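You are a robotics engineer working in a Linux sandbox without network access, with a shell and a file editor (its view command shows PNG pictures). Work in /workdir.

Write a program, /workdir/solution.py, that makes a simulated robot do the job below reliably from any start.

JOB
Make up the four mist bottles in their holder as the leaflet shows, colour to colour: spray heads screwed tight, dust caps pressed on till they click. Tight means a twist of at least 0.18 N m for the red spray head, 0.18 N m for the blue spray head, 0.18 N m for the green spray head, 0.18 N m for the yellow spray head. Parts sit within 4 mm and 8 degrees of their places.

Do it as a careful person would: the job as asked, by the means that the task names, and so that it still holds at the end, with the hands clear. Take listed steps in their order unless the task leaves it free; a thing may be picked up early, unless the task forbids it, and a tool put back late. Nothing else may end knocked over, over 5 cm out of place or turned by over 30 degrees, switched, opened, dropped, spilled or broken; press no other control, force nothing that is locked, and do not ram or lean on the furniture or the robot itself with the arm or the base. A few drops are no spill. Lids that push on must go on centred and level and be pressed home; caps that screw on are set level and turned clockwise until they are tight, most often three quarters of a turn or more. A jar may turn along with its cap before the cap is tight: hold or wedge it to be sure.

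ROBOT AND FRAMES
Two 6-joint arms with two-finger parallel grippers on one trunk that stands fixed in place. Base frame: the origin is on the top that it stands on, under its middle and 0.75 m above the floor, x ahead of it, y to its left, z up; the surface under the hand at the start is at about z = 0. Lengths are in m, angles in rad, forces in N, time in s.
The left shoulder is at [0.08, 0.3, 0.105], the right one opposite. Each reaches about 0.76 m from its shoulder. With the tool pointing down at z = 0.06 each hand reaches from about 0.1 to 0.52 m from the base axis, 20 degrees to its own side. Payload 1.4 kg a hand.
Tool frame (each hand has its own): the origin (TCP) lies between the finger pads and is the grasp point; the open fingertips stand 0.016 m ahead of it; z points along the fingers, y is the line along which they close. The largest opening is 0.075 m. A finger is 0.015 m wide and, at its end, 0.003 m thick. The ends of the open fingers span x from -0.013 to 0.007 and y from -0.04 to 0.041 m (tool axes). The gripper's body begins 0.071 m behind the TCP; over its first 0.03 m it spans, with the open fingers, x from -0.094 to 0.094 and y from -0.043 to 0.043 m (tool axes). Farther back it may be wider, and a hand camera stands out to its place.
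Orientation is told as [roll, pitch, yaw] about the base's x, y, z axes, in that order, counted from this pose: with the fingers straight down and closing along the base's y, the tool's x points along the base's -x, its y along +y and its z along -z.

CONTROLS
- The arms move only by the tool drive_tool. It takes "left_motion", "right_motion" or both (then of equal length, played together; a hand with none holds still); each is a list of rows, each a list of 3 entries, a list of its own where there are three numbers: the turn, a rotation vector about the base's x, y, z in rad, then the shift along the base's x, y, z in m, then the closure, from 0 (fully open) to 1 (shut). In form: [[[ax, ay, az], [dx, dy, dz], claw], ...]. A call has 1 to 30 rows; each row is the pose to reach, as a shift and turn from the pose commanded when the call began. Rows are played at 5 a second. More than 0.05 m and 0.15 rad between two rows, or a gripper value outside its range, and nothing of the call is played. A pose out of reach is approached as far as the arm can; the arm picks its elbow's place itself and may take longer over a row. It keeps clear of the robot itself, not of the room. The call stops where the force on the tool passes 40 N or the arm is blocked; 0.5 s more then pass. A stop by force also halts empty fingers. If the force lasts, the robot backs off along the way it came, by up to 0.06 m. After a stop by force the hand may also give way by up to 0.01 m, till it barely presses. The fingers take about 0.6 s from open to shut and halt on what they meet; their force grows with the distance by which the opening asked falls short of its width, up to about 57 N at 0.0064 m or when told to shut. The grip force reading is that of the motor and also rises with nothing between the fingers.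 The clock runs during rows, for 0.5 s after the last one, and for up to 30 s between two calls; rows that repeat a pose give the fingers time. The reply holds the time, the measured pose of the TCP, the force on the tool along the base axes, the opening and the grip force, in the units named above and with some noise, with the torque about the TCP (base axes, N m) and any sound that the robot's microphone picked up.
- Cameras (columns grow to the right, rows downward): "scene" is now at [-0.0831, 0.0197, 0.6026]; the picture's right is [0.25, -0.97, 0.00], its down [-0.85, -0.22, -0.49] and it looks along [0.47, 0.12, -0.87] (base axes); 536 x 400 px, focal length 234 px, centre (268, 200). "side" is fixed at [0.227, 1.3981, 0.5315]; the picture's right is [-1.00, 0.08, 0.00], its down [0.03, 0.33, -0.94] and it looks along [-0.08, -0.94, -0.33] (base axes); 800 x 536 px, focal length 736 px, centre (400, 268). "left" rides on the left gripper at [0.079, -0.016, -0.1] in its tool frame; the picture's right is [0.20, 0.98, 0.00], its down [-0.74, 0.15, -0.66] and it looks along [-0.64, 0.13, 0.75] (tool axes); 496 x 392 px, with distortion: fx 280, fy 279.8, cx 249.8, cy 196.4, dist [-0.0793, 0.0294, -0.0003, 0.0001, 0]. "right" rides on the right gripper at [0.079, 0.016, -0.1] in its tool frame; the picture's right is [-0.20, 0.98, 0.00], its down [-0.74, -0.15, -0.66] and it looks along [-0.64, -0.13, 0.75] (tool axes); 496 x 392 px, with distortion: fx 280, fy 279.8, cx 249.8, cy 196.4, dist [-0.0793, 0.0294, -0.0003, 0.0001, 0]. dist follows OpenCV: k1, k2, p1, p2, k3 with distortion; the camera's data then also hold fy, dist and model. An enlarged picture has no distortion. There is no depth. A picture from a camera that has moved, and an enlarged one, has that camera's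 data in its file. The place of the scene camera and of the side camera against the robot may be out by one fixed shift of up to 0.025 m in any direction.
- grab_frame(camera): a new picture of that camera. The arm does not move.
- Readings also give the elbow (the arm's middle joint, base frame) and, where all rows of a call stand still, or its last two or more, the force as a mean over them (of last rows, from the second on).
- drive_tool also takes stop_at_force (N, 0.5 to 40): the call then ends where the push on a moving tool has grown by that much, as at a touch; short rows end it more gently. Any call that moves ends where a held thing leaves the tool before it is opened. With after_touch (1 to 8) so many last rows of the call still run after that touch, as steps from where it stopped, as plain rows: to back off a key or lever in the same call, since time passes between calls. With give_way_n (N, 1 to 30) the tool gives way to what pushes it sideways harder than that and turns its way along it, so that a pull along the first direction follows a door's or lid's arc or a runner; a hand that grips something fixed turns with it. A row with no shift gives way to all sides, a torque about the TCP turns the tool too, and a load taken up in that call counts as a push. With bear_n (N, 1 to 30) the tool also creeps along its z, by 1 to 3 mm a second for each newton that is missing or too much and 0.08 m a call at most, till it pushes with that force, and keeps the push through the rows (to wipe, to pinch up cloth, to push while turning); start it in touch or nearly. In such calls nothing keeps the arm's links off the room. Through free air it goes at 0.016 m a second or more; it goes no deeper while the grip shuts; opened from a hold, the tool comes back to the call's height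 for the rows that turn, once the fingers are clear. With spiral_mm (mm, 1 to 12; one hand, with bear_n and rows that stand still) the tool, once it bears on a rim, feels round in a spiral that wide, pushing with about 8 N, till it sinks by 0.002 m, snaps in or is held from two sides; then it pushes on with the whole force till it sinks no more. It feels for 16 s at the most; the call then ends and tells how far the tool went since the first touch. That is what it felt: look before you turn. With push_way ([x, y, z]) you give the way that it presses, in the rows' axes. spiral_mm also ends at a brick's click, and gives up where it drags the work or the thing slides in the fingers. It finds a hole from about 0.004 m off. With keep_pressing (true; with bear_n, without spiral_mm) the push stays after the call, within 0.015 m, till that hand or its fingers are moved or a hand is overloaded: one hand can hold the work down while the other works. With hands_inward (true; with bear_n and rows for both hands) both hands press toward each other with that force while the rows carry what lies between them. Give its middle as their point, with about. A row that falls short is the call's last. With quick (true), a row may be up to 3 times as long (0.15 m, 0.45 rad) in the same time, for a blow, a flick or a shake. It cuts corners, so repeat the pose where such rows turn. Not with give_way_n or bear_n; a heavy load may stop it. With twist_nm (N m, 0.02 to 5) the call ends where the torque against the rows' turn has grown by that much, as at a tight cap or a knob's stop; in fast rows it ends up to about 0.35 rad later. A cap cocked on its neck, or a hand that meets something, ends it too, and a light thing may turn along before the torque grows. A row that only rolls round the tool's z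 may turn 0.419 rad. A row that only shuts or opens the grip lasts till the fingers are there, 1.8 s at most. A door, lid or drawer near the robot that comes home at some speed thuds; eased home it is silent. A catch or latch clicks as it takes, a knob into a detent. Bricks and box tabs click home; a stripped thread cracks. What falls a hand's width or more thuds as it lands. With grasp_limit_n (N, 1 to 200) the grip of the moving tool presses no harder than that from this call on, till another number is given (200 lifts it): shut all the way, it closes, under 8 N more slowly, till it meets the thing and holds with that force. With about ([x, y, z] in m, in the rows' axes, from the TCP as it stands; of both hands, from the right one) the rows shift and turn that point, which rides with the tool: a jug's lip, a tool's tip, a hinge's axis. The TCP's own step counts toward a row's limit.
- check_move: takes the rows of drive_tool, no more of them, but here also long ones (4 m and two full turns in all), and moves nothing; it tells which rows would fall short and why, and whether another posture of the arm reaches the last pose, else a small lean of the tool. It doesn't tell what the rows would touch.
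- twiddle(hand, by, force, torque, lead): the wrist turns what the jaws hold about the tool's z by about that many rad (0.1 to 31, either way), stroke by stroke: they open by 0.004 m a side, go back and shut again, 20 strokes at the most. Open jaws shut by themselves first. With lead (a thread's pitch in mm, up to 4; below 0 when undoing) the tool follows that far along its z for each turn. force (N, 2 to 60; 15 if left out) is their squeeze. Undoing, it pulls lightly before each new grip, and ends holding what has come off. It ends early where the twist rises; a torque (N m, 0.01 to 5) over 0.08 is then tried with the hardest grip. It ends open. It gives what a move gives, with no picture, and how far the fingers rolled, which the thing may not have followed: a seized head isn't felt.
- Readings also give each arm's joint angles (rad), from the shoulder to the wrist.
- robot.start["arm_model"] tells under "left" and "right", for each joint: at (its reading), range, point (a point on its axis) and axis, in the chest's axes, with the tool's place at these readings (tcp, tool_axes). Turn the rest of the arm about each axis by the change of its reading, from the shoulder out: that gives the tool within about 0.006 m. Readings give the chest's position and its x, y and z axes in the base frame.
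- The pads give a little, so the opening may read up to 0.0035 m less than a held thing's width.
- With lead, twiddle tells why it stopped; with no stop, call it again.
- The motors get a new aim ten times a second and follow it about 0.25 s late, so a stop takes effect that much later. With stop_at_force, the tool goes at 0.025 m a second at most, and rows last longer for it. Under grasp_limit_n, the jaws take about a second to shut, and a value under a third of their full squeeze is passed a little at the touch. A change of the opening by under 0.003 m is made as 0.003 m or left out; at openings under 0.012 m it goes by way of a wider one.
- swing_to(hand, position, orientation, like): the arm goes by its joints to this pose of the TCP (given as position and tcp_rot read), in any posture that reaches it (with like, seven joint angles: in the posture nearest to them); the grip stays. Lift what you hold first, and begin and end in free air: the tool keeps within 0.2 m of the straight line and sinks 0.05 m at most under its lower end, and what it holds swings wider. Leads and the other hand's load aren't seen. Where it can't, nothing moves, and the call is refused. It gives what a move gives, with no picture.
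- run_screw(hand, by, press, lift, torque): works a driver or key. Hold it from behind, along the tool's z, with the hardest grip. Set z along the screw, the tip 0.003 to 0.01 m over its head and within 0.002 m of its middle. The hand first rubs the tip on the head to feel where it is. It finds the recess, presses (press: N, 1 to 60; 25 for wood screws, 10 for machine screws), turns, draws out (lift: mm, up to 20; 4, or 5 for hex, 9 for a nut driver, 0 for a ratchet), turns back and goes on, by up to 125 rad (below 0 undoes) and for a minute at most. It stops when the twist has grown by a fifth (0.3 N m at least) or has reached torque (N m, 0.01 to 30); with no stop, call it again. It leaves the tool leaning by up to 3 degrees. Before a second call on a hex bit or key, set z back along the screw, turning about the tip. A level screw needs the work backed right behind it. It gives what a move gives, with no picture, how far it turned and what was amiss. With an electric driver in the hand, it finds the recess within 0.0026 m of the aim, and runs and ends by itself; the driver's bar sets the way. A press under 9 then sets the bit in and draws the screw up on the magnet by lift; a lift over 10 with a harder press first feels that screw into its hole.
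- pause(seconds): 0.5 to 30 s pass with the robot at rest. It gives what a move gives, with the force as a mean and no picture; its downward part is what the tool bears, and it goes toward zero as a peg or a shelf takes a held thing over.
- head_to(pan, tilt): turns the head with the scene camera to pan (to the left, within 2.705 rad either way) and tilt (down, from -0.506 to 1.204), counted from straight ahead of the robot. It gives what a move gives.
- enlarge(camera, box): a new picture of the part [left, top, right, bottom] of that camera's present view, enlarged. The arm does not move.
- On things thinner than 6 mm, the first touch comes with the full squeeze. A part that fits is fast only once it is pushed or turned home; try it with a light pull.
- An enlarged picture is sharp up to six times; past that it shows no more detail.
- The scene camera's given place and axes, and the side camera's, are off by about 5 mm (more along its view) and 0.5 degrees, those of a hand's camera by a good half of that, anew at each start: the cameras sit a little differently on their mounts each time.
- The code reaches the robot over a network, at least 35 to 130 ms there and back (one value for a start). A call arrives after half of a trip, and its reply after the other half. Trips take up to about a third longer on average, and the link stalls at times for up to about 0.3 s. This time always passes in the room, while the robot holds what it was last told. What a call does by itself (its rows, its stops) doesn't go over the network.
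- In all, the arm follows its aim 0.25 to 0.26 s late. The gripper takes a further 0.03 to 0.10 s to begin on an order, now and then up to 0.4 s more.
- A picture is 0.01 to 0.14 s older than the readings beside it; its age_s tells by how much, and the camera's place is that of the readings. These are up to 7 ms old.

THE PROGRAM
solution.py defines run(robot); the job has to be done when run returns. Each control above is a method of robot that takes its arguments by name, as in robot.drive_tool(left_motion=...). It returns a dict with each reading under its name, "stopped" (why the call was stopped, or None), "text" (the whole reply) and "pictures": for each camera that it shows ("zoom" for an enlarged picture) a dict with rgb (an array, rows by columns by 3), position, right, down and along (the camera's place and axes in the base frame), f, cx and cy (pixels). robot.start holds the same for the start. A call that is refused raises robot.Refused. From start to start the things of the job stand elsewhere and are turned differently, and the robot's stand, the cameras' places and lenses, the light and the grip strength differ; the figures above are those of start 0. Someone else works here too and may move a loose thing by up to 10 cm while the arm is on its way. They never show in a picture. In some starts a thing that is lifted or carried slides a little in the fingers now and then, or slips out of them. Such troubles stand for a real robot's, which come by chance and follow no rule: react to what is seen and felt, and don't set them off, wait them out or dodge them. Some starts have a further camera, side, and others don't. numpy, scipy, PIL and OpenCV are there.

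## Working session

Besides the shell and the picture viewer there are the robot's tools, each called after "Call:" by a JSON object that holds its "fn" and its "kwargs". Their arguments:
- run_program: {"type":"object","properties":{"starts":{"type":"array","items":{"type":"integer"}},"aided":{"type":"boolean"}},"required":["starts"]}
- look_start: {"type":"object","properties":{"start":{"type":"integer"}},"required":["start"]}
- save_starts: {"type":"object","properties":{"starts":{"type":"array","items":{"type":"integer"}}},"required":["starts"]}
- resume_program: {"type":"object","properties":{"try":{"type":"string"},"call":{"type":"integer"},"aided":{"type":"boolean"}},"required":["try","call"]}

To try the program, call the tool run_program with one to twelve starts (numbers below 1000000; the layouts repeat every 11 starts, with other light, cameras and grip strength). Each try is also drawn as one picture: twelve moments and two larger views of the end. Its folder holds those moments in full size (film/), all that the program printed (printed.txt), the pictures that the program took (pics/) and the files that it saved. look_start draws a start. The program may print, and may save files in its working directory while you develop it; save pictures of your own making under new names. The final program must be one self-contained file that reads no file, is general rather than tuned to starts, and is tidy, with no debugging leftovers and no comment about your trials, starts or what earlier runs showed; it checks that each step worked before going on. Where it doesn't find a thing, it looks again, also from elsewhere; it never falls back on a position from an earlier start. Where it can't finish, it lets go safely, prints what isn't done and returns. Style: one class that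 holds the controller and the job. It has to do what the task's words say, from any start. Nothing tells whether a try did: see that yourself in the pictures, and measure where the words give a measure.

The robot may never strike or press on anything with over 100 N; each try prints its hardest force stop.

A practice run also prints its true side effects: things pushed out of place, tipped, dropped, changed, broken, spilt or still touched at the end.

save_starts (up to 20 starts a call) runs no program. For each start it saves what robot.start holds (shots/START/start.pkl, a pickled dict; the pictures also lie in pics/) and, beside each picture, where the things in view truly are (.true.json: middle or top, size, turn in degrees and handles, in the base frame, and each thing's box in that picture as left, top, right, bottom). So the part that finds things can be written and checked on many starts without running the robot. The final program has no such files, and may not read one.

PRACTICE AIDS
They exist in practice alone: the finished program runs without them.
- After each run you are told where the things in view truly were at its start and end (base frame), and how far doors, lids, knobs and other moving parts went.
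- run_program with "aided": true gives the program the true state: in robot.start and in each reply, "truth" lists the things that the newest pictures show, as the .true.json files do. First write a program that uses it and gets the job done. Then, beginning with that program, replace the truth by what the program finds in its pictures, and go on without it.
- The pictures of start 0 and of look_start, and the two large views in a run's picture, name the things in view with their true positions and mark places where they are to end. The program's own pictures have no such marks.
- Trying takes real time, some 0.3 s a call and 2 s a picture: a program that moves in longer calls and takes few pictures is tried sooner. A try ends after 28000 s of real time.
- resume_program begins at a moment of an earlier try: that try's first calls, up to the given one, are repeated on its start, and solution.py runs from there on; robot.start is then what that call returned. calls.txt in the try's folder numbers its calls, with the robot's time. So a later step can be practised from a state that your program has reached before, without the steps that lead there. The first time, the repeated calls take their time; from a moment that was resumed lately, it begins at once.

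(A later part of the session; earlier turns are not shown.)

```bash
cd /workdir; cat src/b2_plan.py src/c_est.py src/f_move.py
```

```text
# ---------------------------------------------------------------- grips and clearance

PARK = np.array([0, -0.9, 2.0, -0.2, 0, 0])
SPINS = turn(2, np.radians(np.arange(0, 360, 10)))
PITCH = 0.0028
PATIENCE = 6    # failures after which a part is given up
TIGHT = 0.25    # N m, well over what the job asks for


def style(stations, point, leans, best_lean, opening, back, lift, **more):
    """Grips at heights on a part's axis, with the tool leaning from that axis by some degrees.

    The part's `centred` points come to lie midway between the jaws.
    """
    grips = [pose(station * Z) @ turn(1, -math.radians(lean)) @ DOWN @ pose(-np.array(point))
             for station in stations for lean in leans]
    dislike = [0.15 * rank + 0.002 * abs(abs(lean) - best_lean) for rank in range(len(stations)) for lean in leans]
    return Record(grips=np.array(grips), dislike=np.array(dislike), opening=opening, back=back, lift=lift,
                  centred=np.outer(stations[0] + np.array([-0.008, 0.008]), Z), **more)


def askew(station, depth, skews, opening, widths):
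    """Grips on a lying part that are turned about the tool's z, as far as from end to end."""
    way = style((station,), (0, 0, depth), range(-130, 131, 10), 90, opening, 0.035, 0.035, widths=widths, force=15)
    keep = way.dislike < 0.09
    way.grips = (way.grips[keep, None] @ turn(2, np.radians(skews))).reshape(-1, 4, 4)
    way.dislike, way.centred = np.repeat(way.dislike[keep], len(skews)), station * Z[None]
    return way


def endwise(length, depth):
    """Grips on the two ends of a lying part."""
    grips = pose(length / 2 * Z) @ turn(0, np.radians([-90, 90])) @ pose(-depth * Z)
    return Record(grips=grips, dislike=np.zeros(2), opening=length + 0.014, back=0.035, lift=0.035,
                  centred=length / 2 * Z + 0.008 * AROUND[::8], widths=(length, length), force=15)


# A carried part is lined up at the `entry` heights over its seat until its place is known within `sure`.
# It is lowered to `drop` over the seat, and let go if it gets within `slack` of it.
STYLES = {
    "bottle": style((0.09, 0.07), (-0.004, 0, 0.003), range(-110, 111, 10), 25, 0.075, 0.075, 0.065,
                    widths=(0.046, 0.046), force=20, entry=(0.043,), drop=0.0005, slack=0.015, sure=0.0015),
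    "tube": style((0.1275,), (0.0005, 0, 0.0105), range(-60, 111, 10), 45, 0.03, 0.055, 0.138,
                  widths=(0.0098, 0.0098), force=15, entry=(0.125, 0.02), drop=0.002, slack=0.008, sure=0.002),
    "head": style((0.009,), (-0.002, 0, 0.008), range(-130, 131, 10), 85, 0.05, 0.055, 0.06,
                  widths=(0.03, 0.03), force=20, entry=(0.028, 0.011), drop=0.0, slack=0.004, sure=0.001),
    "cap": style((0.017,), (-0.002, 0, 0.009), range(-130, 131, 10), 80, 0.044, 0.055, 0.06,
                 widths=(0.0232, 0.0232), force=20, entry=(0.03,), drop=0.0, slack=0.006, sure=0.001),
    "screw": style((0.0105,), (-0.003, 0, 0.008), range(0, 51, 5), 0, 0.046, 0.045, 0.01, widths=(0.03, 0.03)),
    "press": style((0.03,), (0.004, 0, 0.0154), range(0, 61, 10), 15, 0.0, 0.02, 0.03),
}
# These grips need less room.  They only serve to take a part to a better place on the table.
SPARE_STYLES = {
    "bottle": [style((0.095, 0.05), (-0.002, 0, 0.007), range(-110, 111, 10), 25, 0.062, 0.04, 0.035,
                     widths=(0.046, 0.046), force=20),
               style((0.129,), (-0.001, 0, 0.0105), range(-110, 111, 10), 25, 0.04, 0.03, 0.025,
                     widths=(0.022, 0.022), force=20)],
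    "tube": [],
    "head": [style((0.009,), (-0.001, 0, 0.0095), range(-155, 156, 10), 85, 0.042, 0.035, 0.035, widths=(0.03, 0.03), force=20),
             endwise(0.0438, 0.0125), askew(0.013, 0.01, (-45, -25, 25, 45), 0.06, (0.018, 0.05))],
    "cap": [style((0.015,), (-0.001, 0, 0.0095), range(-145, 146, 10), 90, 0.035, 0.035, 0.035, widths=(0.0233, 0.0233), force=20),
            endwise(0.03, 0.009), askew(0.015, 0.009, (-55, -25, 25, 55), 0.048, (0.0233, 0.038))],
}
SEATS = {"bottle": pose(0.005 * Z), "tube": pose(0.019 * Z), "head": pose(0.129 * Z), "cap": pose(0.02 * Z)}
HEAD_HOME, CAP_HOME = 0.12, 0.0187    # heights on the bottle and on the head when screwed and pressed home


def spun(frames):
    """Frames of round parts turned about their axes in steps, the first with its y level."""
    level = frames @ turn(2, np.arctan2(frames[..., 2, 1], frames[..., 2, 0]))
    return level[..., None, :, :] @ SPINS


def obstacles(bodies):
    """The solids of some bodies as arrays, each solid about its own middle."""
    pieces = [(piece, frame) for _, form, frame in bodies for piece in form.solids]
    return Record(inverse=inverse(np.array([frame @ pose(piece.middle) for piece, frame in pieces])),
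                  sizes=np.array([np.r_[piece.half, piece.taper] for piece, _ in pieces]))


def distances(points, sizes):
    """Signed distances from points, given in the solids' frames, to boxes and cones."""
    (x, y, z), (a, b, c, taper) = np.moveaxis(points, -1, 0), np.moveaxis(sizes, -1, 0)
    radial = (np.hypot(x, y) - a + abs(taper) * c - taper * np.clip(z, -c, c)) / np.hypot(1, taper)
    boxy = np.isnan(taper)
    gaps = np.where(boxy, abs(x) - a, radial), np.where(boxy, abs(y) - b, -1), abs(z) - c
    return np.sqrt(sum(gap.clip(0) ** 2 for gap in gaps)) + functools.reduce(np.maximum, gaps).clip(None, 0)


def clearance(arm, joints, gap, world, load=None, enough=0.025):
    """The room round an arm and its load in many postures, less a pad that grows away from the fingertips."""
    frames = link_frames(arm.base, joints)
    least = np.full(len(joints), enough)
    own = obstacles([(arm, form, pose()) for link, form in LIMBS if link < 2])
    places = np.concatenate([np.broadcast_to(world.inverse, (len(joints),) + world.inverse.shape),
                             own.inverse @ inverse(frames[:, [1, 0]])], axis=1)
    sizes = np.vstack([world.sizes, own.sizes + [[0, 0, 0, 0], [0.022, 0.022, 0.02, 0]]])
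    for link, form, offset in arm_shapes(arm.side, gap)[:-1] + ([(6, load.form, load.local)] if load else []):
        placed = frames[:, link] @ offset
        count = len(sizes) if link == 6 else len(world.sizes)
        centres = np.einsum("nmij,nj->nmi", places[:, :count, :3], placed @ np.r_[form.middle, 1])
        rows, columns = np.nonzero(distances(centres, sizes[:count]) < form.radius + 0.012 + least[:, None].clip(0))
        local = places[rows, columns] @ placed[rows]
        for piece in form.solids:
            pad = 0.012 if link < 6 else max(0, -0.045 * offset[2] @ np.r_[piece.middle, 1])
            apart = distances(local[:, :3] @ np.r_[piece.middle, 1], sizes[columns]) - np.linalg.norm(piece.half)
            near = (apart - pad < least[rows]) & (least[rows] > -0.01)
            apart = distances(carry(local[near], piece.skin), sizes[columns[near], None]).min(1, initial=1)
            np.minimum.at(least, rows[near], apart - pad if link > 1 else 2.5 * (apart - 0.003))
    return least


def lowest(arm, joints):
    """The height of the lowest point of the forearm and the hand in many postures."""
    frames = link_frames(arm.base, joints)
    return np.min([carry(frames[:, link] @ offset, piece.corners)[..., 2].min(1)
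                   for link, form, offset in arm_shapes(arm.side, arm.gap) if link > 1 for piece in form.solids], axis=0)


def joint_line(start, end, step=0.04):
    return np.linspace(start, end, math.ceil(abs(end - start).max() / step) + 2)


def longest_run(flags):
    """Indices of the longest stretch of true flags round a circle."""
    runs = [list(group) for good, group in itertools.groupby(range(2 * len(flags)), lambda i: flags[i % len(flags)])
            if good]
    return np.array(max(runs, key=len, default=[]), int)[:len(flags)] % len(flags)


class MistBottleJob:
    """The controller of both arms and the job that they do."""

    def __init__(self, robot):
        self.robot = robot
        self.errors, self.covariance = np.zeros(0), np.zeros((0, 0))
        self.scene_slot = self.add_errors([0.015] * 3 + [0.003, 0.003, 0.005] + [0.007] * 3)
        self.gains = {name: white_balance(picture["rgb"]) for name, picture in robot.start["pictures"].items()}
        self.random = np.random.default_rng(1)
        self.snaps = 0
        self.things, self.arms = [], []
        self.add_arm("left", 1)
        self.add_arm("right", -1)
        self.note(robot.start)
        self.lenses = {name: self.as_view(name, robot.start["pictures"][name]) for name in ("scene", "left", "right")}
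        self.leaflet, self.holder, self.rack, self.jaws = map(self.add_thing, ("leaflet", "holder", "rack", "jaws"))
        self.bottles, self.heads, self.caps = ([self.add_thing(kind, colour) for colour in COLOURS]
                                               for kind in ("bottle", "head", "cap"))
        self.tubes = [self.add_thing("tube") for _ in SLOTS]
        self.stacks = list(map(list, zip(self.bottles, self.tubes, self.heads, self.caps)))
        for hole, (bottle, tube, head, cap) in zip(HOLES, self.stacks):
            for part, support in ((bottle, self.holder), (tube, bottle), (head, bottle), (cap, head)):
                part.support, part.seat = support, pose(hole * (part is bottle)) @ SEATS[part.kind]

    def add_arm(self, name, side):
        """`home` is where the readings put its shoulder, `base` where that is believed to be."""
        home = pose((0.06, 0.3 * side, 0.105))
        arm = Record(name=name, kind="arm", side=side, home=home, base=home, held=None, retreat=None,
                     joints=None, aim=None, gap=0.075, claw=0.0,
                     stand=self.add_errors([0.015] * 3 + [0.012, 0.012, 1e-5]),
                     offsets=self.add_errors([0.025, 0.025, 0.03, 0.045, 0.03, 0.045]),
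                     sag=self.add_errors([1e-5, 0.002, 0.003, 0.007, 0.007, 0.007]),
                     drift=self.add_errors(DRIFT),
                     mount=self.add_errors([0.002, 0.002, 0.005] + [0.0035] * 3))
        self.errors[arm.sag] = SAG
        self.arms.append(arm)
        for tool in home @ pose(WELL_READ) @ DOWN:
            arm.joints = solve_joints(home, tool)
            frame, rows = self.locate(arm)
            self.observe(rows[:3], (tool - frame)[:3, 3], np.full(3, 0.006))

    def note(self, reply):
        """Takes in the readings of a reply."""
        self.snaps += any(line.startswith("heard") and ("snap" in line or "click" in line)
                          for line in reply.get("text", "").splitlines())
        for arm in self.arms:
            q = reply[arm.name + "_joint angles"]
            joints = np.array([-arm.side * q[0], q[1], q[3], q[4], arm.side * (math.pi / 2 - q[5]), -arm.side * q[6]])
            tool = pose(reply[arm.name + "_position"], Rotation.from_euler(
                "xyz", reply[arm.name + "_tcp_rot"]).as_matrix()) @ DOWN
            finer = solve_joints(arm.home, tool)
            if abs(finer - joints).max() < 0.003:
                joints = finer
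            if abs(joints - arm.joints).max() > 0.004:
                kept = np.exp(-np.linalg.norm(joints - arm.joints) / 1.5)
                self.errors[arm.drift] *= kept
                self.rewrite(arm.drift, kept * self.selector(arm.drift), DRIFT * math.sqrt(1 - kept ** 2))
            arm.joints, arm.gap = joints, reply[arm.name + "_finger_gap"]
        return reply

    # ------------------------------------------------------------ the filter

    def add_errors(self, sigmas):
        start, count = len(self.errors), len(sigmas)
        self.errors = np.r_[self.errors, np.zeros(count)]
        self.covariance = np.pad(self.covariance, (0, count))
        self.covariance[start:, start:] = np.diag(np.square(sigmas))
        return slice(start, start + count)

    def selector(self, slot):
        return np.eye(slot.stop - slot.start, len(self.errors), slot.start)

    def rewrite(self, slot, rows, sigmas):
        """Makes the errors in a slot a linear mix of all errors, plus fresh noise."""
        cross = rows @ self.covariance
        self.covariance[slot], self.covariance[:, slot] = cross, cross.T
        self.covariance[slot, slot] = cross @ rows.T + np.diag(np.square(sigmas))

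    def loosen(self, thing, sigmas):
        """Allows for a move of a thing against its parent; a held one turns about the jaws."""
        spread = lever(thing.local[:3, 3] * (thing.parent in self.arms)) * sigmas
        self.covariance[thing.slot, thing.slot] += spread @ spread.T

    def joint_errors(self, arm, joints):
        torques = weight_torques(link_frames(arm.base, joints))
        return self.errors[arm.offsets] + self.errors[arm.drift] + self.errors[arm.sag] * torques

    def true_joints(self, arm):
        return arm.joints + self.joint_errors(arm, arm.joints)

    def frame(self, node):
        """Where a hand or a thing is believed to be."""
        if node is None:
            return pose()
        if node.kind == "arm":
            return tool_pose(node.base, self.true_joints(node))
        return self.frame(node.parent) @ node.local

    def locate(self, node):
        """Its frame, and how the filter's errors move that frame."""
        if node is None:
            return pose(), np.zeros((6, len(self.errors)))
        if node.kind == "arm":
            frames = link_frames(node.base, self.true_joints(node))
            rows = (self.selector(node.offsets) + self.selector(node.drift)
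                    + weight_torques(frames)[:, None] * self.selector(node.sag))
            return frames[6], (jacobian(frames, frames[6, :3, 3]) @ rows
                               + lever((frames[6] - node.base)[:3, 3]) @ self.selector(node.stand))
        parent, rows = self.locate(node.parent)
        frame = parent @ node.local
        return frame, lever(frame[:3, 3] - parent[:3, 3]) @ rows + twice(parent[:3, :3]) @ self.selector(node.slot)

    def locate_camera(self, view):
        if view.arm is None:
            shift, mount = np.split(self.errors[self.scene_slot], [3])
            own_shift, own_mount = np.split(self.selector(self.scene_slot), [3])
            frame = pose(shift) @ view.given @ nudged(pose(), mount)
            return frame, np.pad(own_shift, ((0, 3), (0, 0))) + twice(frame[:3, :3]) @ own_mount
        hand, rows = self.locate(view.arm)
        frame = hand @ CAMERA_MOUNTS[view.arm.name] @ nudged(pose(), self.errors[view.arm.mount])
        return frame, lever(frame[:3, 3] - hand[:3, 3]) @ rows + twice(frame[:3, :3]) @ self.selector(view.arm.mount)

    def relative(self, located, reference):
        """How the errors move one located frame against another, and the covariance of that."""
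        rows = located[1] - lever(located[0][:3, 3] - reference[0][:3, 3]) @ reference[1]
        return rows, rows @ self.covariance @ rows.T

    def correct(self, rows, information, evidence):
        cross = self.covariance @ rows.T
        gain = cross @ np.linalg.inv(np.eye(len(rows)) + information @ rows @ cross)
        self.errors += gain @ evidence
        self.covariance -= gain @ information @ cross.T
        self.covariance = (self.covariance + self.covariance.T) / 2
        for thing in self.things:
            thing.local = nudged(thing.local, self.errors[thing.slot])
            self.errors[thing.slot] = 0
        for arm in self.arms:
            arm.base = nudged(arm.home, self.errors[arm.stand])

    def observe(self, rows, misses, sigmas):
        self.correct(rows, np.diag(1 / np.square(sigmas)), misses / np.square(sigmas))

    def add_thing(self, kind, colour=None):
        thing = Record(slot=self.add_errors([0.01] * 6), kind=kind, colour=colour, form=SHAPES[kind],
                       name=" ".join(filter(None, (colour, NAMES[kind]))),
                       known=False, parent=None, local=pose(), way=None, sense=0.0, score=0.0, done=False, tries=0)
        self.things.append(thing)
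        return thing

    def put(self, thing, parent, local, sigmas):
        """Sets a thing's pose on a parent afresh."""
        thing.parent, thing.local, thing.known = parent, local, True
        self.rewrite(thing.slot, 0 * self.selector(thing.slot), sigmas)

    def hand_over(self, thing, parent):
        """Lets a thing ride on another parent from where it now is."""
        located, base = self.locate(thing), self.locate(parent)
        thing.parent, thing.local = parent, inverse(base[0]) @ located[0]
        self.rewrite(thing.slot, twice(base[0][:3, :3].T) @ self.relative(located, base)[0], np.zeros(6))

    def flip(self, thing):
        """Turns a thing that looks alike either way end for end."""
        flipped = thing.local @ FLIPS[thing.kind]
        self.rewrite(thing.slot, lever(flipped[:3, 3] - thing.local[:3, 3]) @ self.selector(thing.slot), np.zeros(6))
        thing.local, thing.sense = flipped, -thing.sense

    # ------------------------------------------------------------ moving

    def follow(self, arm, postures, pace=1.0, touching=False, **stops):
        """Drives through true postures and gives the reason if that was stopped.

        In free air the rows count from where the arm is, in touch from where it was last sent.
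        """
        postures = np.array(postures)
        if np.isnan(postures).any():
            raise RuntimeError(f"the {arm.name} arm does not reach")
        aims = postures - self.joint_errors(arm, postures - self.joint_errors(arm, postures))
        aims = np.vstack([arm.aim if touching else arm.joints, aims])
        aims = np.vstack([joint_line(a, b, 0.02) for a, b in zip(aims, aims[1:])])
        change = np.diff(tool_pose(arm.home, aims), axis=0)
        effort = np.max([np.linalg.norm(change[:, :3, 3], axis=1) / 0.04, abs(np.diff(aims, axis=0)).max(1) / 0.14,
                         np.linalg.norm(change[:, :3, :3], axis=(1, 2)) / math.sqrt(2) / 0.125], axis=0)
        effort = np.r_[0, np.cumsum(effort + 1e-9)] / pace
        marks = np.r_[np.linspace(0, effort[-1], math.ceil(effort[-1]) + 1), effort[-1]]
        aims = np.array([np.interp(marks, effort, column) for column in aims.T]).T
        for first in range(0, len(aims) - 1, 28):
            start, *poses = tool_pose(arm.home, aims[first:first + 29])
            rows = [[step[3:].tolist(), step[:3].tolist(), arm.claw] for step in (between(start, end) for end in poses)]
            reply = self.note(self.robot.drive_tool(**{arm.name + "_motion": rows}, **stops))
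            arm.aim = arm.joints if reply["stopped"] else aims[-1]
            if reply["stopped"]:
                return reply["stopped"]
        return None

    def move(self, arm, postures, pace=1.0, touching=False):
        stopped = self.follow(arm, postures, pace, touching)
        if stopped:
            raise RuntimeError(stopped)

    def travel(self, arm, goal, optional=False):
        """Goes round everything to a posture and tells whether there was a way."""
        postures = [] if np.isnan(goal).any() else self.route(arm, goal)
        if not len(postures) and not optional:
            raise RuntimeError(f"the {arm.name} arm finds no clear way")
        for posture in postures:
            self.move(arm, [posture])
            if np.linalg.norm(between(self.frame(arm), tool_pose(arm.base, posture))[:3]) > 0.03:
                raise RuntimeError(f"the {arm.name} arm fell short")
        return len(postures) > 0

    def slide(self, arm, goal, pace=0.5, touching=False):
        """Takes the tool to a pose in a straight line."""
        start = self.frame(arm)
        step = between(start, goal)
        count = math.ceil(max(np.linalg.norm(step[:3]) / 0.012, np.linalg.norm(step[3:]) / 0.1, 1))
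        poses = np.array([nudged(start, step * (index + 1) / count) for index in range(count)])
        self.move(arm, solve_joints(arm.base, poses), pace, touching)

    def settle(self, arm, goal, within=0.0007, point=np.zeros(3), rounds=4):
        """Slides to a pose and works off what the soft joints leave at a point of the tool."""
        for _ in range(rounds):
            frame = self.frame(arm)
            miss = lever(frame[:3, :3] @ point) @ between(frame, goal)
            if np.linalg.norm(miss[:3]) < within and np.linalg.norm(miss[3:]) < 0.02:
                break
            self.slide(arm, goal, 0.4)

    def pushing(self, arm, tools, force):
        """Postures to aim for so that the soft arm presses down at these poses."""
        joints = solve_joints(arm.base, tools)
        return np.array([posture - force * jacobian(frames, frames[6, :3, 3])[2] / STIFFNESS
                         for posture, frames in zip(joints, link_frames(arm.base, joints))])

    def set_jaws(self, arm, gap, force=20):
        if gap == 0 or abs(arm.gap - gap) > 0.002:
            arm.claw = float(np.clip(1 - gap / 0.075, 0, 1))
            self.note(self.robot.drive_tool(**{arm.name + "_motion": [[[0, 0, 0], [0, 0, 0], arm.claw]]},
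                                            grasp_limit_n=force))

    def park(self, arm, swing=0.0):
        posture = PARK + np.r_[swing * arm.side, np.zeros(5)]
        if abs(self.true_joints(arm) - posture).max() > 0.15:
            self.travel(arm, posture)

    def other(self, arm):
        return self.arms[arm is self.arms[0]]

    def reach(self, arm, tool):
        """Takes a hand to a pose, with the other one out of the way."""
        self.park(self.other(arm))
        self.travel(arm, solve_joints(arm.base, tool))
        arm.retreat = tool

    def withdraw(self, arm):
        """Goes straight back to the last pose that was clear of the work."""
        tool, arm.retreat = arm.retreat, None
        if tool is not None:
            self.slide(arm, tool)
```

```bash
cd /workdir; cat src/d_see.py src/g_job.py
```

```text
    # ------------------------------------------------------------ seeing

    def as_view(self, camera, picture):
        arm = next((arm for arm in self.arms if arm.name == camera), None)
        rgb = picture["rgb"].astype(np.float32) * self.gains[camera].astype(np.float32)
        rough = rgb.mean(2) - cv2.blur(rgb.mean(2), (5, 5))
        view = Record(name=camera, arm=arm, rgb=rgb, f=picture["f"], given=camera_pose(picture), layers={},
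                      centre=np.array([picture["cx"], picture["cy"]]) - 0.5,
                      grain=np.array([5, 4, 1.2]) + np.median(abs(rough)))
        view.pose = self.locate_camera(view)[0]
        return view

    def shoot(self, camera, points=None, margin=0.012):
        """A picture of a camera's whole view, or enlarged round some points."""
        lens = self.lenses[camera]
        size = np.array(lens.rgb.shape[1::-1])
        half = middle = size / 2
        if points is not None:
            lens.pose = self.locate_camera(lens)[0]
            around = points[:, None] + margin * np.vstack([lens.pose[:3, :2].T, -lens.pose[:3, :2].T])
            pixels = project(lens, around.reshape(-1, 3)).clip(0, size)
            half = size * np.clip((np.ptp(pixels, axis=0) / size).max(), 1 / 6, 1) / 2
            middle = np.clip((pixels.min(0) + pixels.max(0)) / 2, half, size - half)
        box = [round(float(edge)) for edge in np.r_[middle - half, middle + half]]
        return self.as_view(camera, self.robot.enlarge(camera=camera, box=box)["pictures"]["zoom"])

    def turn_head(self, pan, tilt):
        self.note(self.robot.head_to(pan=float(pan), tilt=float(np.clip(tilt, 0, 1.2))))
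        self.lenses["scene"] = self.shoot("scene")
        return self.lenses["scene"]

    def face(self, points):
        """Turns the head to some points unless they are well in view."""
        lens = self.lenses["scene"]
        if not in_frame(lens, project(lens, points), 50).all():
            sight = points.mean(0) - lens.pose[:3, 3]
            self.turn_head(np.clip(heading(sight), -1.3, 1.3), math.atan2(-sight[2], math.hypot(*sight[:2])))

    def bounds(self, *things):
        return np.vstack([carry(self.frame(thing), thing.form.corners) for thing in things])

    def bodies(self, parked=False):
        """All that is known to stand in the room, the robot too, as (owner, shape, frame)."""
        result = [(thing, thing.form, self.frame(thing)) for thing in self.things if thing.known]
        if self.leaflet.known:
            result.append((self.leaflet, BACKDROP, self.frame(self.leaflet) @ inverse(EASEL)))
        for arm in self.arms:
            frames = link_frames(arm.base, PARK if parked else self.true_joints(arm))
            result += [(arm, form, frames[link] @ offset) for link, form, offset in arm_shapes(arm.side, arm.gap)]
        return result + [(None, form, frame) for form, frame in FIXTURES]

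    def screens(self, view, owner, middle, radius):
        """Planes of the solids, other than the owner's, that may hide a ball from the camera."""
        eye, found = view.pose[:3, 3], [np.zeros((0, FACETS + 2, 4))]
        for other, form, frame in self.bodies():
            centre = frame[:3] @ np.r_[form.middle, 1] - eye
            share = np.clip(centre @ (middle - eye) / np.sum((middle - eye) ** 2), 0, 1)
            near = np.linalg.norm(centre - share * (middle - eye)) < form.radius + radius
            if near and not (owner is not None and other is owner):
                found.append(form.planes @ inverse(frame))
        return np.concatenate(found)

    def measure(self, view, thing):
        """Fits a thing in a view without believing it yet."""
        camera, located = self.locate_camera(view), self.locate(thing)
        view.pose = camera[0]
        middle = located[0][:3] @ np.r_[thing.form.middle, 1]
        sight = middle - view.pose[:3, 3]
        field = math.atan2(math.hypot(*view.rgb.shape[:2]) / 2, view.f)
        axis = view.pose[:3, :3] @ np.r_[np.array(view.rgb.shape[1::-1]) / 2 - view.centre, view.f]
        if angle_between(sight, axis) > 1.3 * field + math.asin(min(1, thing.form.radius / np.linalg.norm(sight))):
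            return None
        rows, doubt = self.relative(located, camera)
        screens = self.screens(view, thing.parent if thing is self.jaws else thing, middle, thing.form.radius)
        result = fit(view, thing.form, thing.colour, located[0], doubt + np.diag(FIT_FLOOR ** 2), screens)
        if result:
            result.rows, result.screens = rows, screens
        return result

    def believe(self, result):
        temper = np.linalg.inv(np.eye(6) + result.information * FIT_FLOOR ** 2)
        self.correct(result.rows, temper @ result.information, temper @ result.evidence)

    def convincing(self, thing, result, stricter=0.0):
        return (result is not None and result.quality > GOOD_FIT[thing.kind] + stricter
                and result.surprise < 25 and result.good.sum() > 12)

    def leeway(self, thing):
        return SLIP if thing.parent in self.arms else PLAY if thing.parent else SHOVE

    def see(self, view, wanted=()):
        """Corrects the filter with every known thing that shows, and gives those things.

        A wanted thing that is not where it should be is sought farther and farther off.
        """
        seen = []
        known = [thing for kind in GOOD_FIT for thing in self.things if thing.kind == kind != "leaflet"]
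        for thing, widen in [(thing, 0) for thing in known] + list(itertools.product(wanted, (1, 3))):
            if thing.known and thing not in seen:
                before = self.covariance.copy()
                self.loosen(thing, widen * self.leeway(thing))
                result = self.measure(view, thing)
                if self.convincing(thing, result, 0.04 * widen):
                    self.believe(result)
                    self.tell_ends(view, thing, result)
                    seen.append(thing)
                else:
                    self.covariance = before
        return seen

    def tell_ends(self, view, thing, result):
        """Gathers the evidence on which way round a loose cap or the holder lies."""
        if thing.kind in HINTS and thing.parent in [None] + self.arms and thing.sense < 3:
            thing.sense += HINTS[thing.kind](view, result.frame, result.screens)
            if thing.sense < 0:
                self.flip(thing)

    def doubt(self, thing, reference, height=0.0):
        """The standard error, sideways, of a point on a thing's axis against another thing."""
        frame, rows = self.locate(thing)
        point = frame @ pose(height * Z), lever(height * frame[:3, 2]) @ rows
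        return math.sqrt(np.trace(self.relative(point, self.locate(reference))[1][:2, :2]))

    # ------------------------------------------------------------ finding

    def distance(self, point):
        """From the nearer shoulder."""
        return min(np.linalg.norm(point - arm.base[:3, 3]) for arm in self.arms)

    def adopt(self, view, thing, frame, result):
        """Takes a thing to rest on the table as fitted, starting from that frame."""
        self.put(thing, None, frame, np.full(6, 0.1) if thing is self.leaflet else on_table(0.1, 1))
        result.rows = self.relative(self.locate(thing), self.locate_camera(view))[0]
        self.believe(result)
        thing.sense = 0.0

    def find_large(self, thing, views):
        """Seeks the leaflet, the holder or the rack by its pattern, and makes sure from nearer."""
        guesses = []
        for view in views:
            view.pose = self.locate_camera(view)[0]
            for match, frame in scan(view, PATTERNS[thing.kind], RESTS[thing.kind][0], CELLS[thing.kind]):
                for shift in (-0.048, 0, 0.048) if thing is self.rack else (0,):
                    self.put(thing, None, frame @ pose(shift * X), on_table(0.008, 0.05))
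                    result = self.measure(view, thing)
                    if result and result.good.sum() > 20 and (thing is not self.leaflet or frame[0, 1] > 0.4):
                        guesses.append((match * result.quality, laid_down(thing.kind, result.frame)))
        for _, frame in sorted(guesses, key=lambda guess: -guess[0])[:4]:
            self.put(thing, None, frame, on_table(0.008, 0.03) + (0, 0, 0.002, 0, 0, 0))
            self.face(self.bounds(thing))
            view = self.shoot("scene", self.bounds(thing), 0.03)
            result = self.measure(view, thing)
            if self.convincing(thing, result):
                self.adopt(view, thing, frame, result)
                self.tell_ends(view, thing, result)
                return
        thing.known = False

    def strays(self, view, colour):
        """The patches of a colour that no known part explains and that may be a part on the table."""
        view.pose = self.locate_camera(view)[0]
        for patch in blobs(view, colour, 5):
            explained = np.zeros(len(patch), bool)
            for thing in self.things:
                if thing.known and thing.colour == colour:
                    border = 2 + 0.004 * view.f / np.linalg.norm(self.frame(thing)[:3, 3] - view.pose[:3, 3])
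                    explained |= silhouette(view, thing.form, self.frame(thing), border)[tuple(patch.astype(int).T[::-1])]
            patch, spots = patch[~explained], []
            for height in (0.014, 0.07) if explained.mean() < 0.7 else ():
                spot = on_level(view, patch.mean(0), height)[0]
                scale = view.f / ((spot - view.pose[:3, 3]) @ view.pose[:3, 2])
                if 0.0001 < len(patch) / scale ** 2 < 0.005 and self.distance(spot) < 0.74 and spot[0] > -0.12:
                    spots += [spot] * int(unhidden(view, spot[None] + 0.008 * Z, self.screens(view, None, spot, 0))[0])
            if spots:
                yield patch, np.array(spots)

    def identify(self, view, colour, patch):
        """Tries every loose part of a colour, in every way that it can rest, on a patch."""
        tries, middle = [], on_level(view, patch.mean(0), 0.04)[0]
        for thing in self.things:
            if thing.colour != colour or thing.known and thing.parent is not None:
                continue
            screens = self.screens(view, thing, middle, 0.12)
            doubt = np.diag(on_table(0.014 if thing.kind == "bottle" else 0.003, 0.17) ** 2 + FIT_FLOOR ** 2)
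            doubt[2, 2] += 0.002 ** 2
            for rest, rise in itertools.product(RESTS[thing.kind], (0, -0.024, 0.024)):
                if rise and not (thing.kind == "bottle" and is_upright(rest)):
                    continue
                spot = on_level(view, patch.mean(0), rest[2] @ (0, 0, MIDDLES[thing.kind] + rise, 1))[0] * (1, 1, 0)
                yaws = [0] if is_upright(rest) else np.arange(0, math.pi if thing.kind == "cap" else math.tau, 0.449)
                for frame in pose(spot) @ turn(2, np.array(yaws)) @ rest:
                    result = fit(view, thing.form, colour, frame, doubt, screens)
                    if self.convincing(thing, result):
                        result.screens = screens
                        score = result.quality * coverage(view, thing.kind, colour, result, patch, screens)
                        tries.append((score, thing, frame, result))
        score, thing, frame, result = max(tries, key=lambda each: each[0], default=(0, None, None, None))
        if score > (thing.score + 0.1 if thing and thing.known else 0.5):
            thing.score = score
            self.adopt(view, thing, frame, result)
            self.tell_ends(view, thing, result)

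    def missing(self, colour):
        return [thing for thing in self.things if thing.colour == colour and not thing.known]

    def search(self, view):
        """Looks closely at the stray patches in a camera's present view while their colour is missing."""
        for colour in COLOURS:
            for _, spots in self.strays(view, colour) if self.missing(colour) else ():
                close = self.shoot(view.name, spots, 0.085)
                for patch, _ in self.strays(close, colour):
                    if self.missing(colour) and in_frame(close, patch, 8).all():
                        self.identify(close, colour, patch)
                if not self.missing(colour):
                    break


    # ------------------------------------------------------------ getting to know the table

    def look(self, camera, wanted, points=None):
        """Looks at some points, or at all that a hand's camera shows, and gives the things seen."""
        if camera == "scene":
            self.face(points)
        return self.see(self.shoot(camera, points, 0.03), wanted)

    def take_view(self, arm, target, ranges=(0.2, 0.26), owners=(), used=(), along=None, margin=0.02):
        """Takes a hand's camera to where it sees a point and tells whether it got there."""
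        posture = self.viewpoint(arm, target, ranges, owners, used, along, margin)
        return posture is not None and self.travel(arm, posture, optional=True)

    def view_by_either(self, target, **wishes):
        """The free arm, nearer one first, that could be taken to see a point."""
        for arm in sorted(self.arms, key=lambda arm: np.linalg.norm(target - arm.base[:3, 3])):
            self.park(self.other(arm))
            if not arm.held and self.take_view(arm, target, **wishes):
                return arm
        return None

    def open_spots(self):
        """Points just over the table where a part might lie within reach."""
        world = obstacles(self.bodies())
        free = distances(carry(world.inverse, SPOTS), world.sizes[:, None]).min(0) > 0.005
        if self.leaflet.known:
            x, y, _ = carry(EASEL @ inverse(self.frame(self.leaflet)), SPOTS).T
            free &= (y < np.where(abs(x) < 0.22, 0, 0.2)) & (x < 0.85)
        return SPOTS[free & np.array([self.distance(spot) < 0.66 for spot in SPOTS])]

    def hunt(self, wanted, near):
        """Seeks parts with the scene camera, then with the hands' where that could not see, then everywhere."""
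        spots = self.open_spots()
        apart, unseen = np.linalg.norm(spots[:, None] - spots, axis=2), np.ones(len(spots), bool)
        for by_hand, everywhere in ((False, True), (True, False), (True, True)):
            left = unseen | everywhere
            for _ in range(16):
                if all(thing.known for thing in wanted) or not left.any():
                    break
                appeal = (apart[:, left] < 0.14).sum(1) - 50 * np.linalg.norm(spots - near, axis=1)
                index = np.where(left, appeal, -np.inf).argmax()
                left &= apart[index] > 0.06
                if not by_hand:
                    self.face(spots[index][None])
                    view = self.shoot("scene", spots[index][None], 0.2)
                elif arm := self.view_by_either(spots[index], ranges=(0.26, 0.34)):
                    view = self.shoot(arm.name)
                else:
                    continue
                self.see(view)
                self.search(view)
                framed = in_frame(view, project(view, spots), 20) & (apart[index] < 0.35)
                shown = framed & unhidden(view, spots, self.screens(view, None, spots[index], 0.35))
                unseen &= ~shown
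                left &= ~(shown if by_hand else framed)

    def find_stands(self, wanted):
        """Seeks large things with the scene camera, if need be with the arms swung aside."""
        for swing in (0.0, 0.7, -0.6):
            if not all(thing.known for thing in wanted):
                for arm in self.arms:
                    self.park(arm, swing)
                views = [self.turn_head(pan, 0.95) for pan in (0.7, -0.7, 0.0)]
                for thing in wanted:
                    if not thing.known:
                        self.find_large(thing, views)

    def calibrate(self, arm):
        """Learns the errors of an arm and its camera from views of its jaws and of what has been found."""
        things = [thing for thing in self.things if thing.known and thing.kind in ("head", "cap", "holder", "bottle")]
        places = np.array([self.bounds(thing).mean(0) for thing in things])
        crowd = (np.linalg.norm(places[:, None] - places, axis=2) < 0.2).sum(1).astype(float)
        crowd -= 25 * (np.linalg.norm(places - arm.base[:3, 3], axis=1) - 0.35).clip(0)
        used, good = [], 0
        self.put(self.jaws, arm, pose(), [1e-4] * 6)
        self.jaws.known = False
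        self.park(self.other(arm))
        for _ in range(9):
            index = crowd.argmax()
            crowd -= 2 * (np.linalg.norm(places - places[index], axis=1) < 0.1)
            if self.take_view(arm, places[index], (0.28, 0.36), [things[index]], used, margin=0.025 + 0.02 / (1 + good)):
                used.append(arm.joints)
                view = self.shoot(arm.name)
                result = self.measure(view, self.jaws)
                if result and result.quality > 0.7 and result.surprise < 25:
                    self.believe(result)
                good += len(self.see(view)) >= 2
                self.search(view)
            if good == 4:
                break

    def make_out_ends(self, thing, along):
        """Looks along one of its axes at a thing whose two ends have not been told apart."""
        used = []
        for _ in range(4):
            if thing.sense > 0.6:
                return
            points = self.bounds(thing)
            arm = self.view_by_either(points.mean(0), owners=[thing], used=used, along=self.frame(thing)[:3, along])
            if arm:
                used.append(arm.joints)
                self.look(arm.name, [thing], points)

    def get_ready(self):
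        for arm in self.arms:
            self.move(arm, [arm.joints - (0, 0.8, 0, 0, 0, 0), PARK])
        self.find_stands([self.holder, self.leaflet, self.rack])
        for thing in (self.holder, self.rack):
            if not thing.known:
                raise RuntimeError(f"the {thing.name} was not found")
        for tube, slot in zip(self.tubes, SLOTS):
            self.put(tube, self.rack, pose(slot + 0.011 * Z), [0.0012, 0.0012, 0.0004, 0.01, 0.01, 0.001])
        for pan in (0.0, -0.7, 0.7):
            self.search(self.turn_head(pan, 0.95))
        for arm in self.arms:
            self.calibrate(arm)
        for arm in self.arms:
            self.park(arm)
        self.hunt(self.bottles + self.heads + self.caps, self.frame(self.holder)[:3, 3])
        self.make_out_ends(self.holder, 1)
        self.holder.sense = math.inf
```

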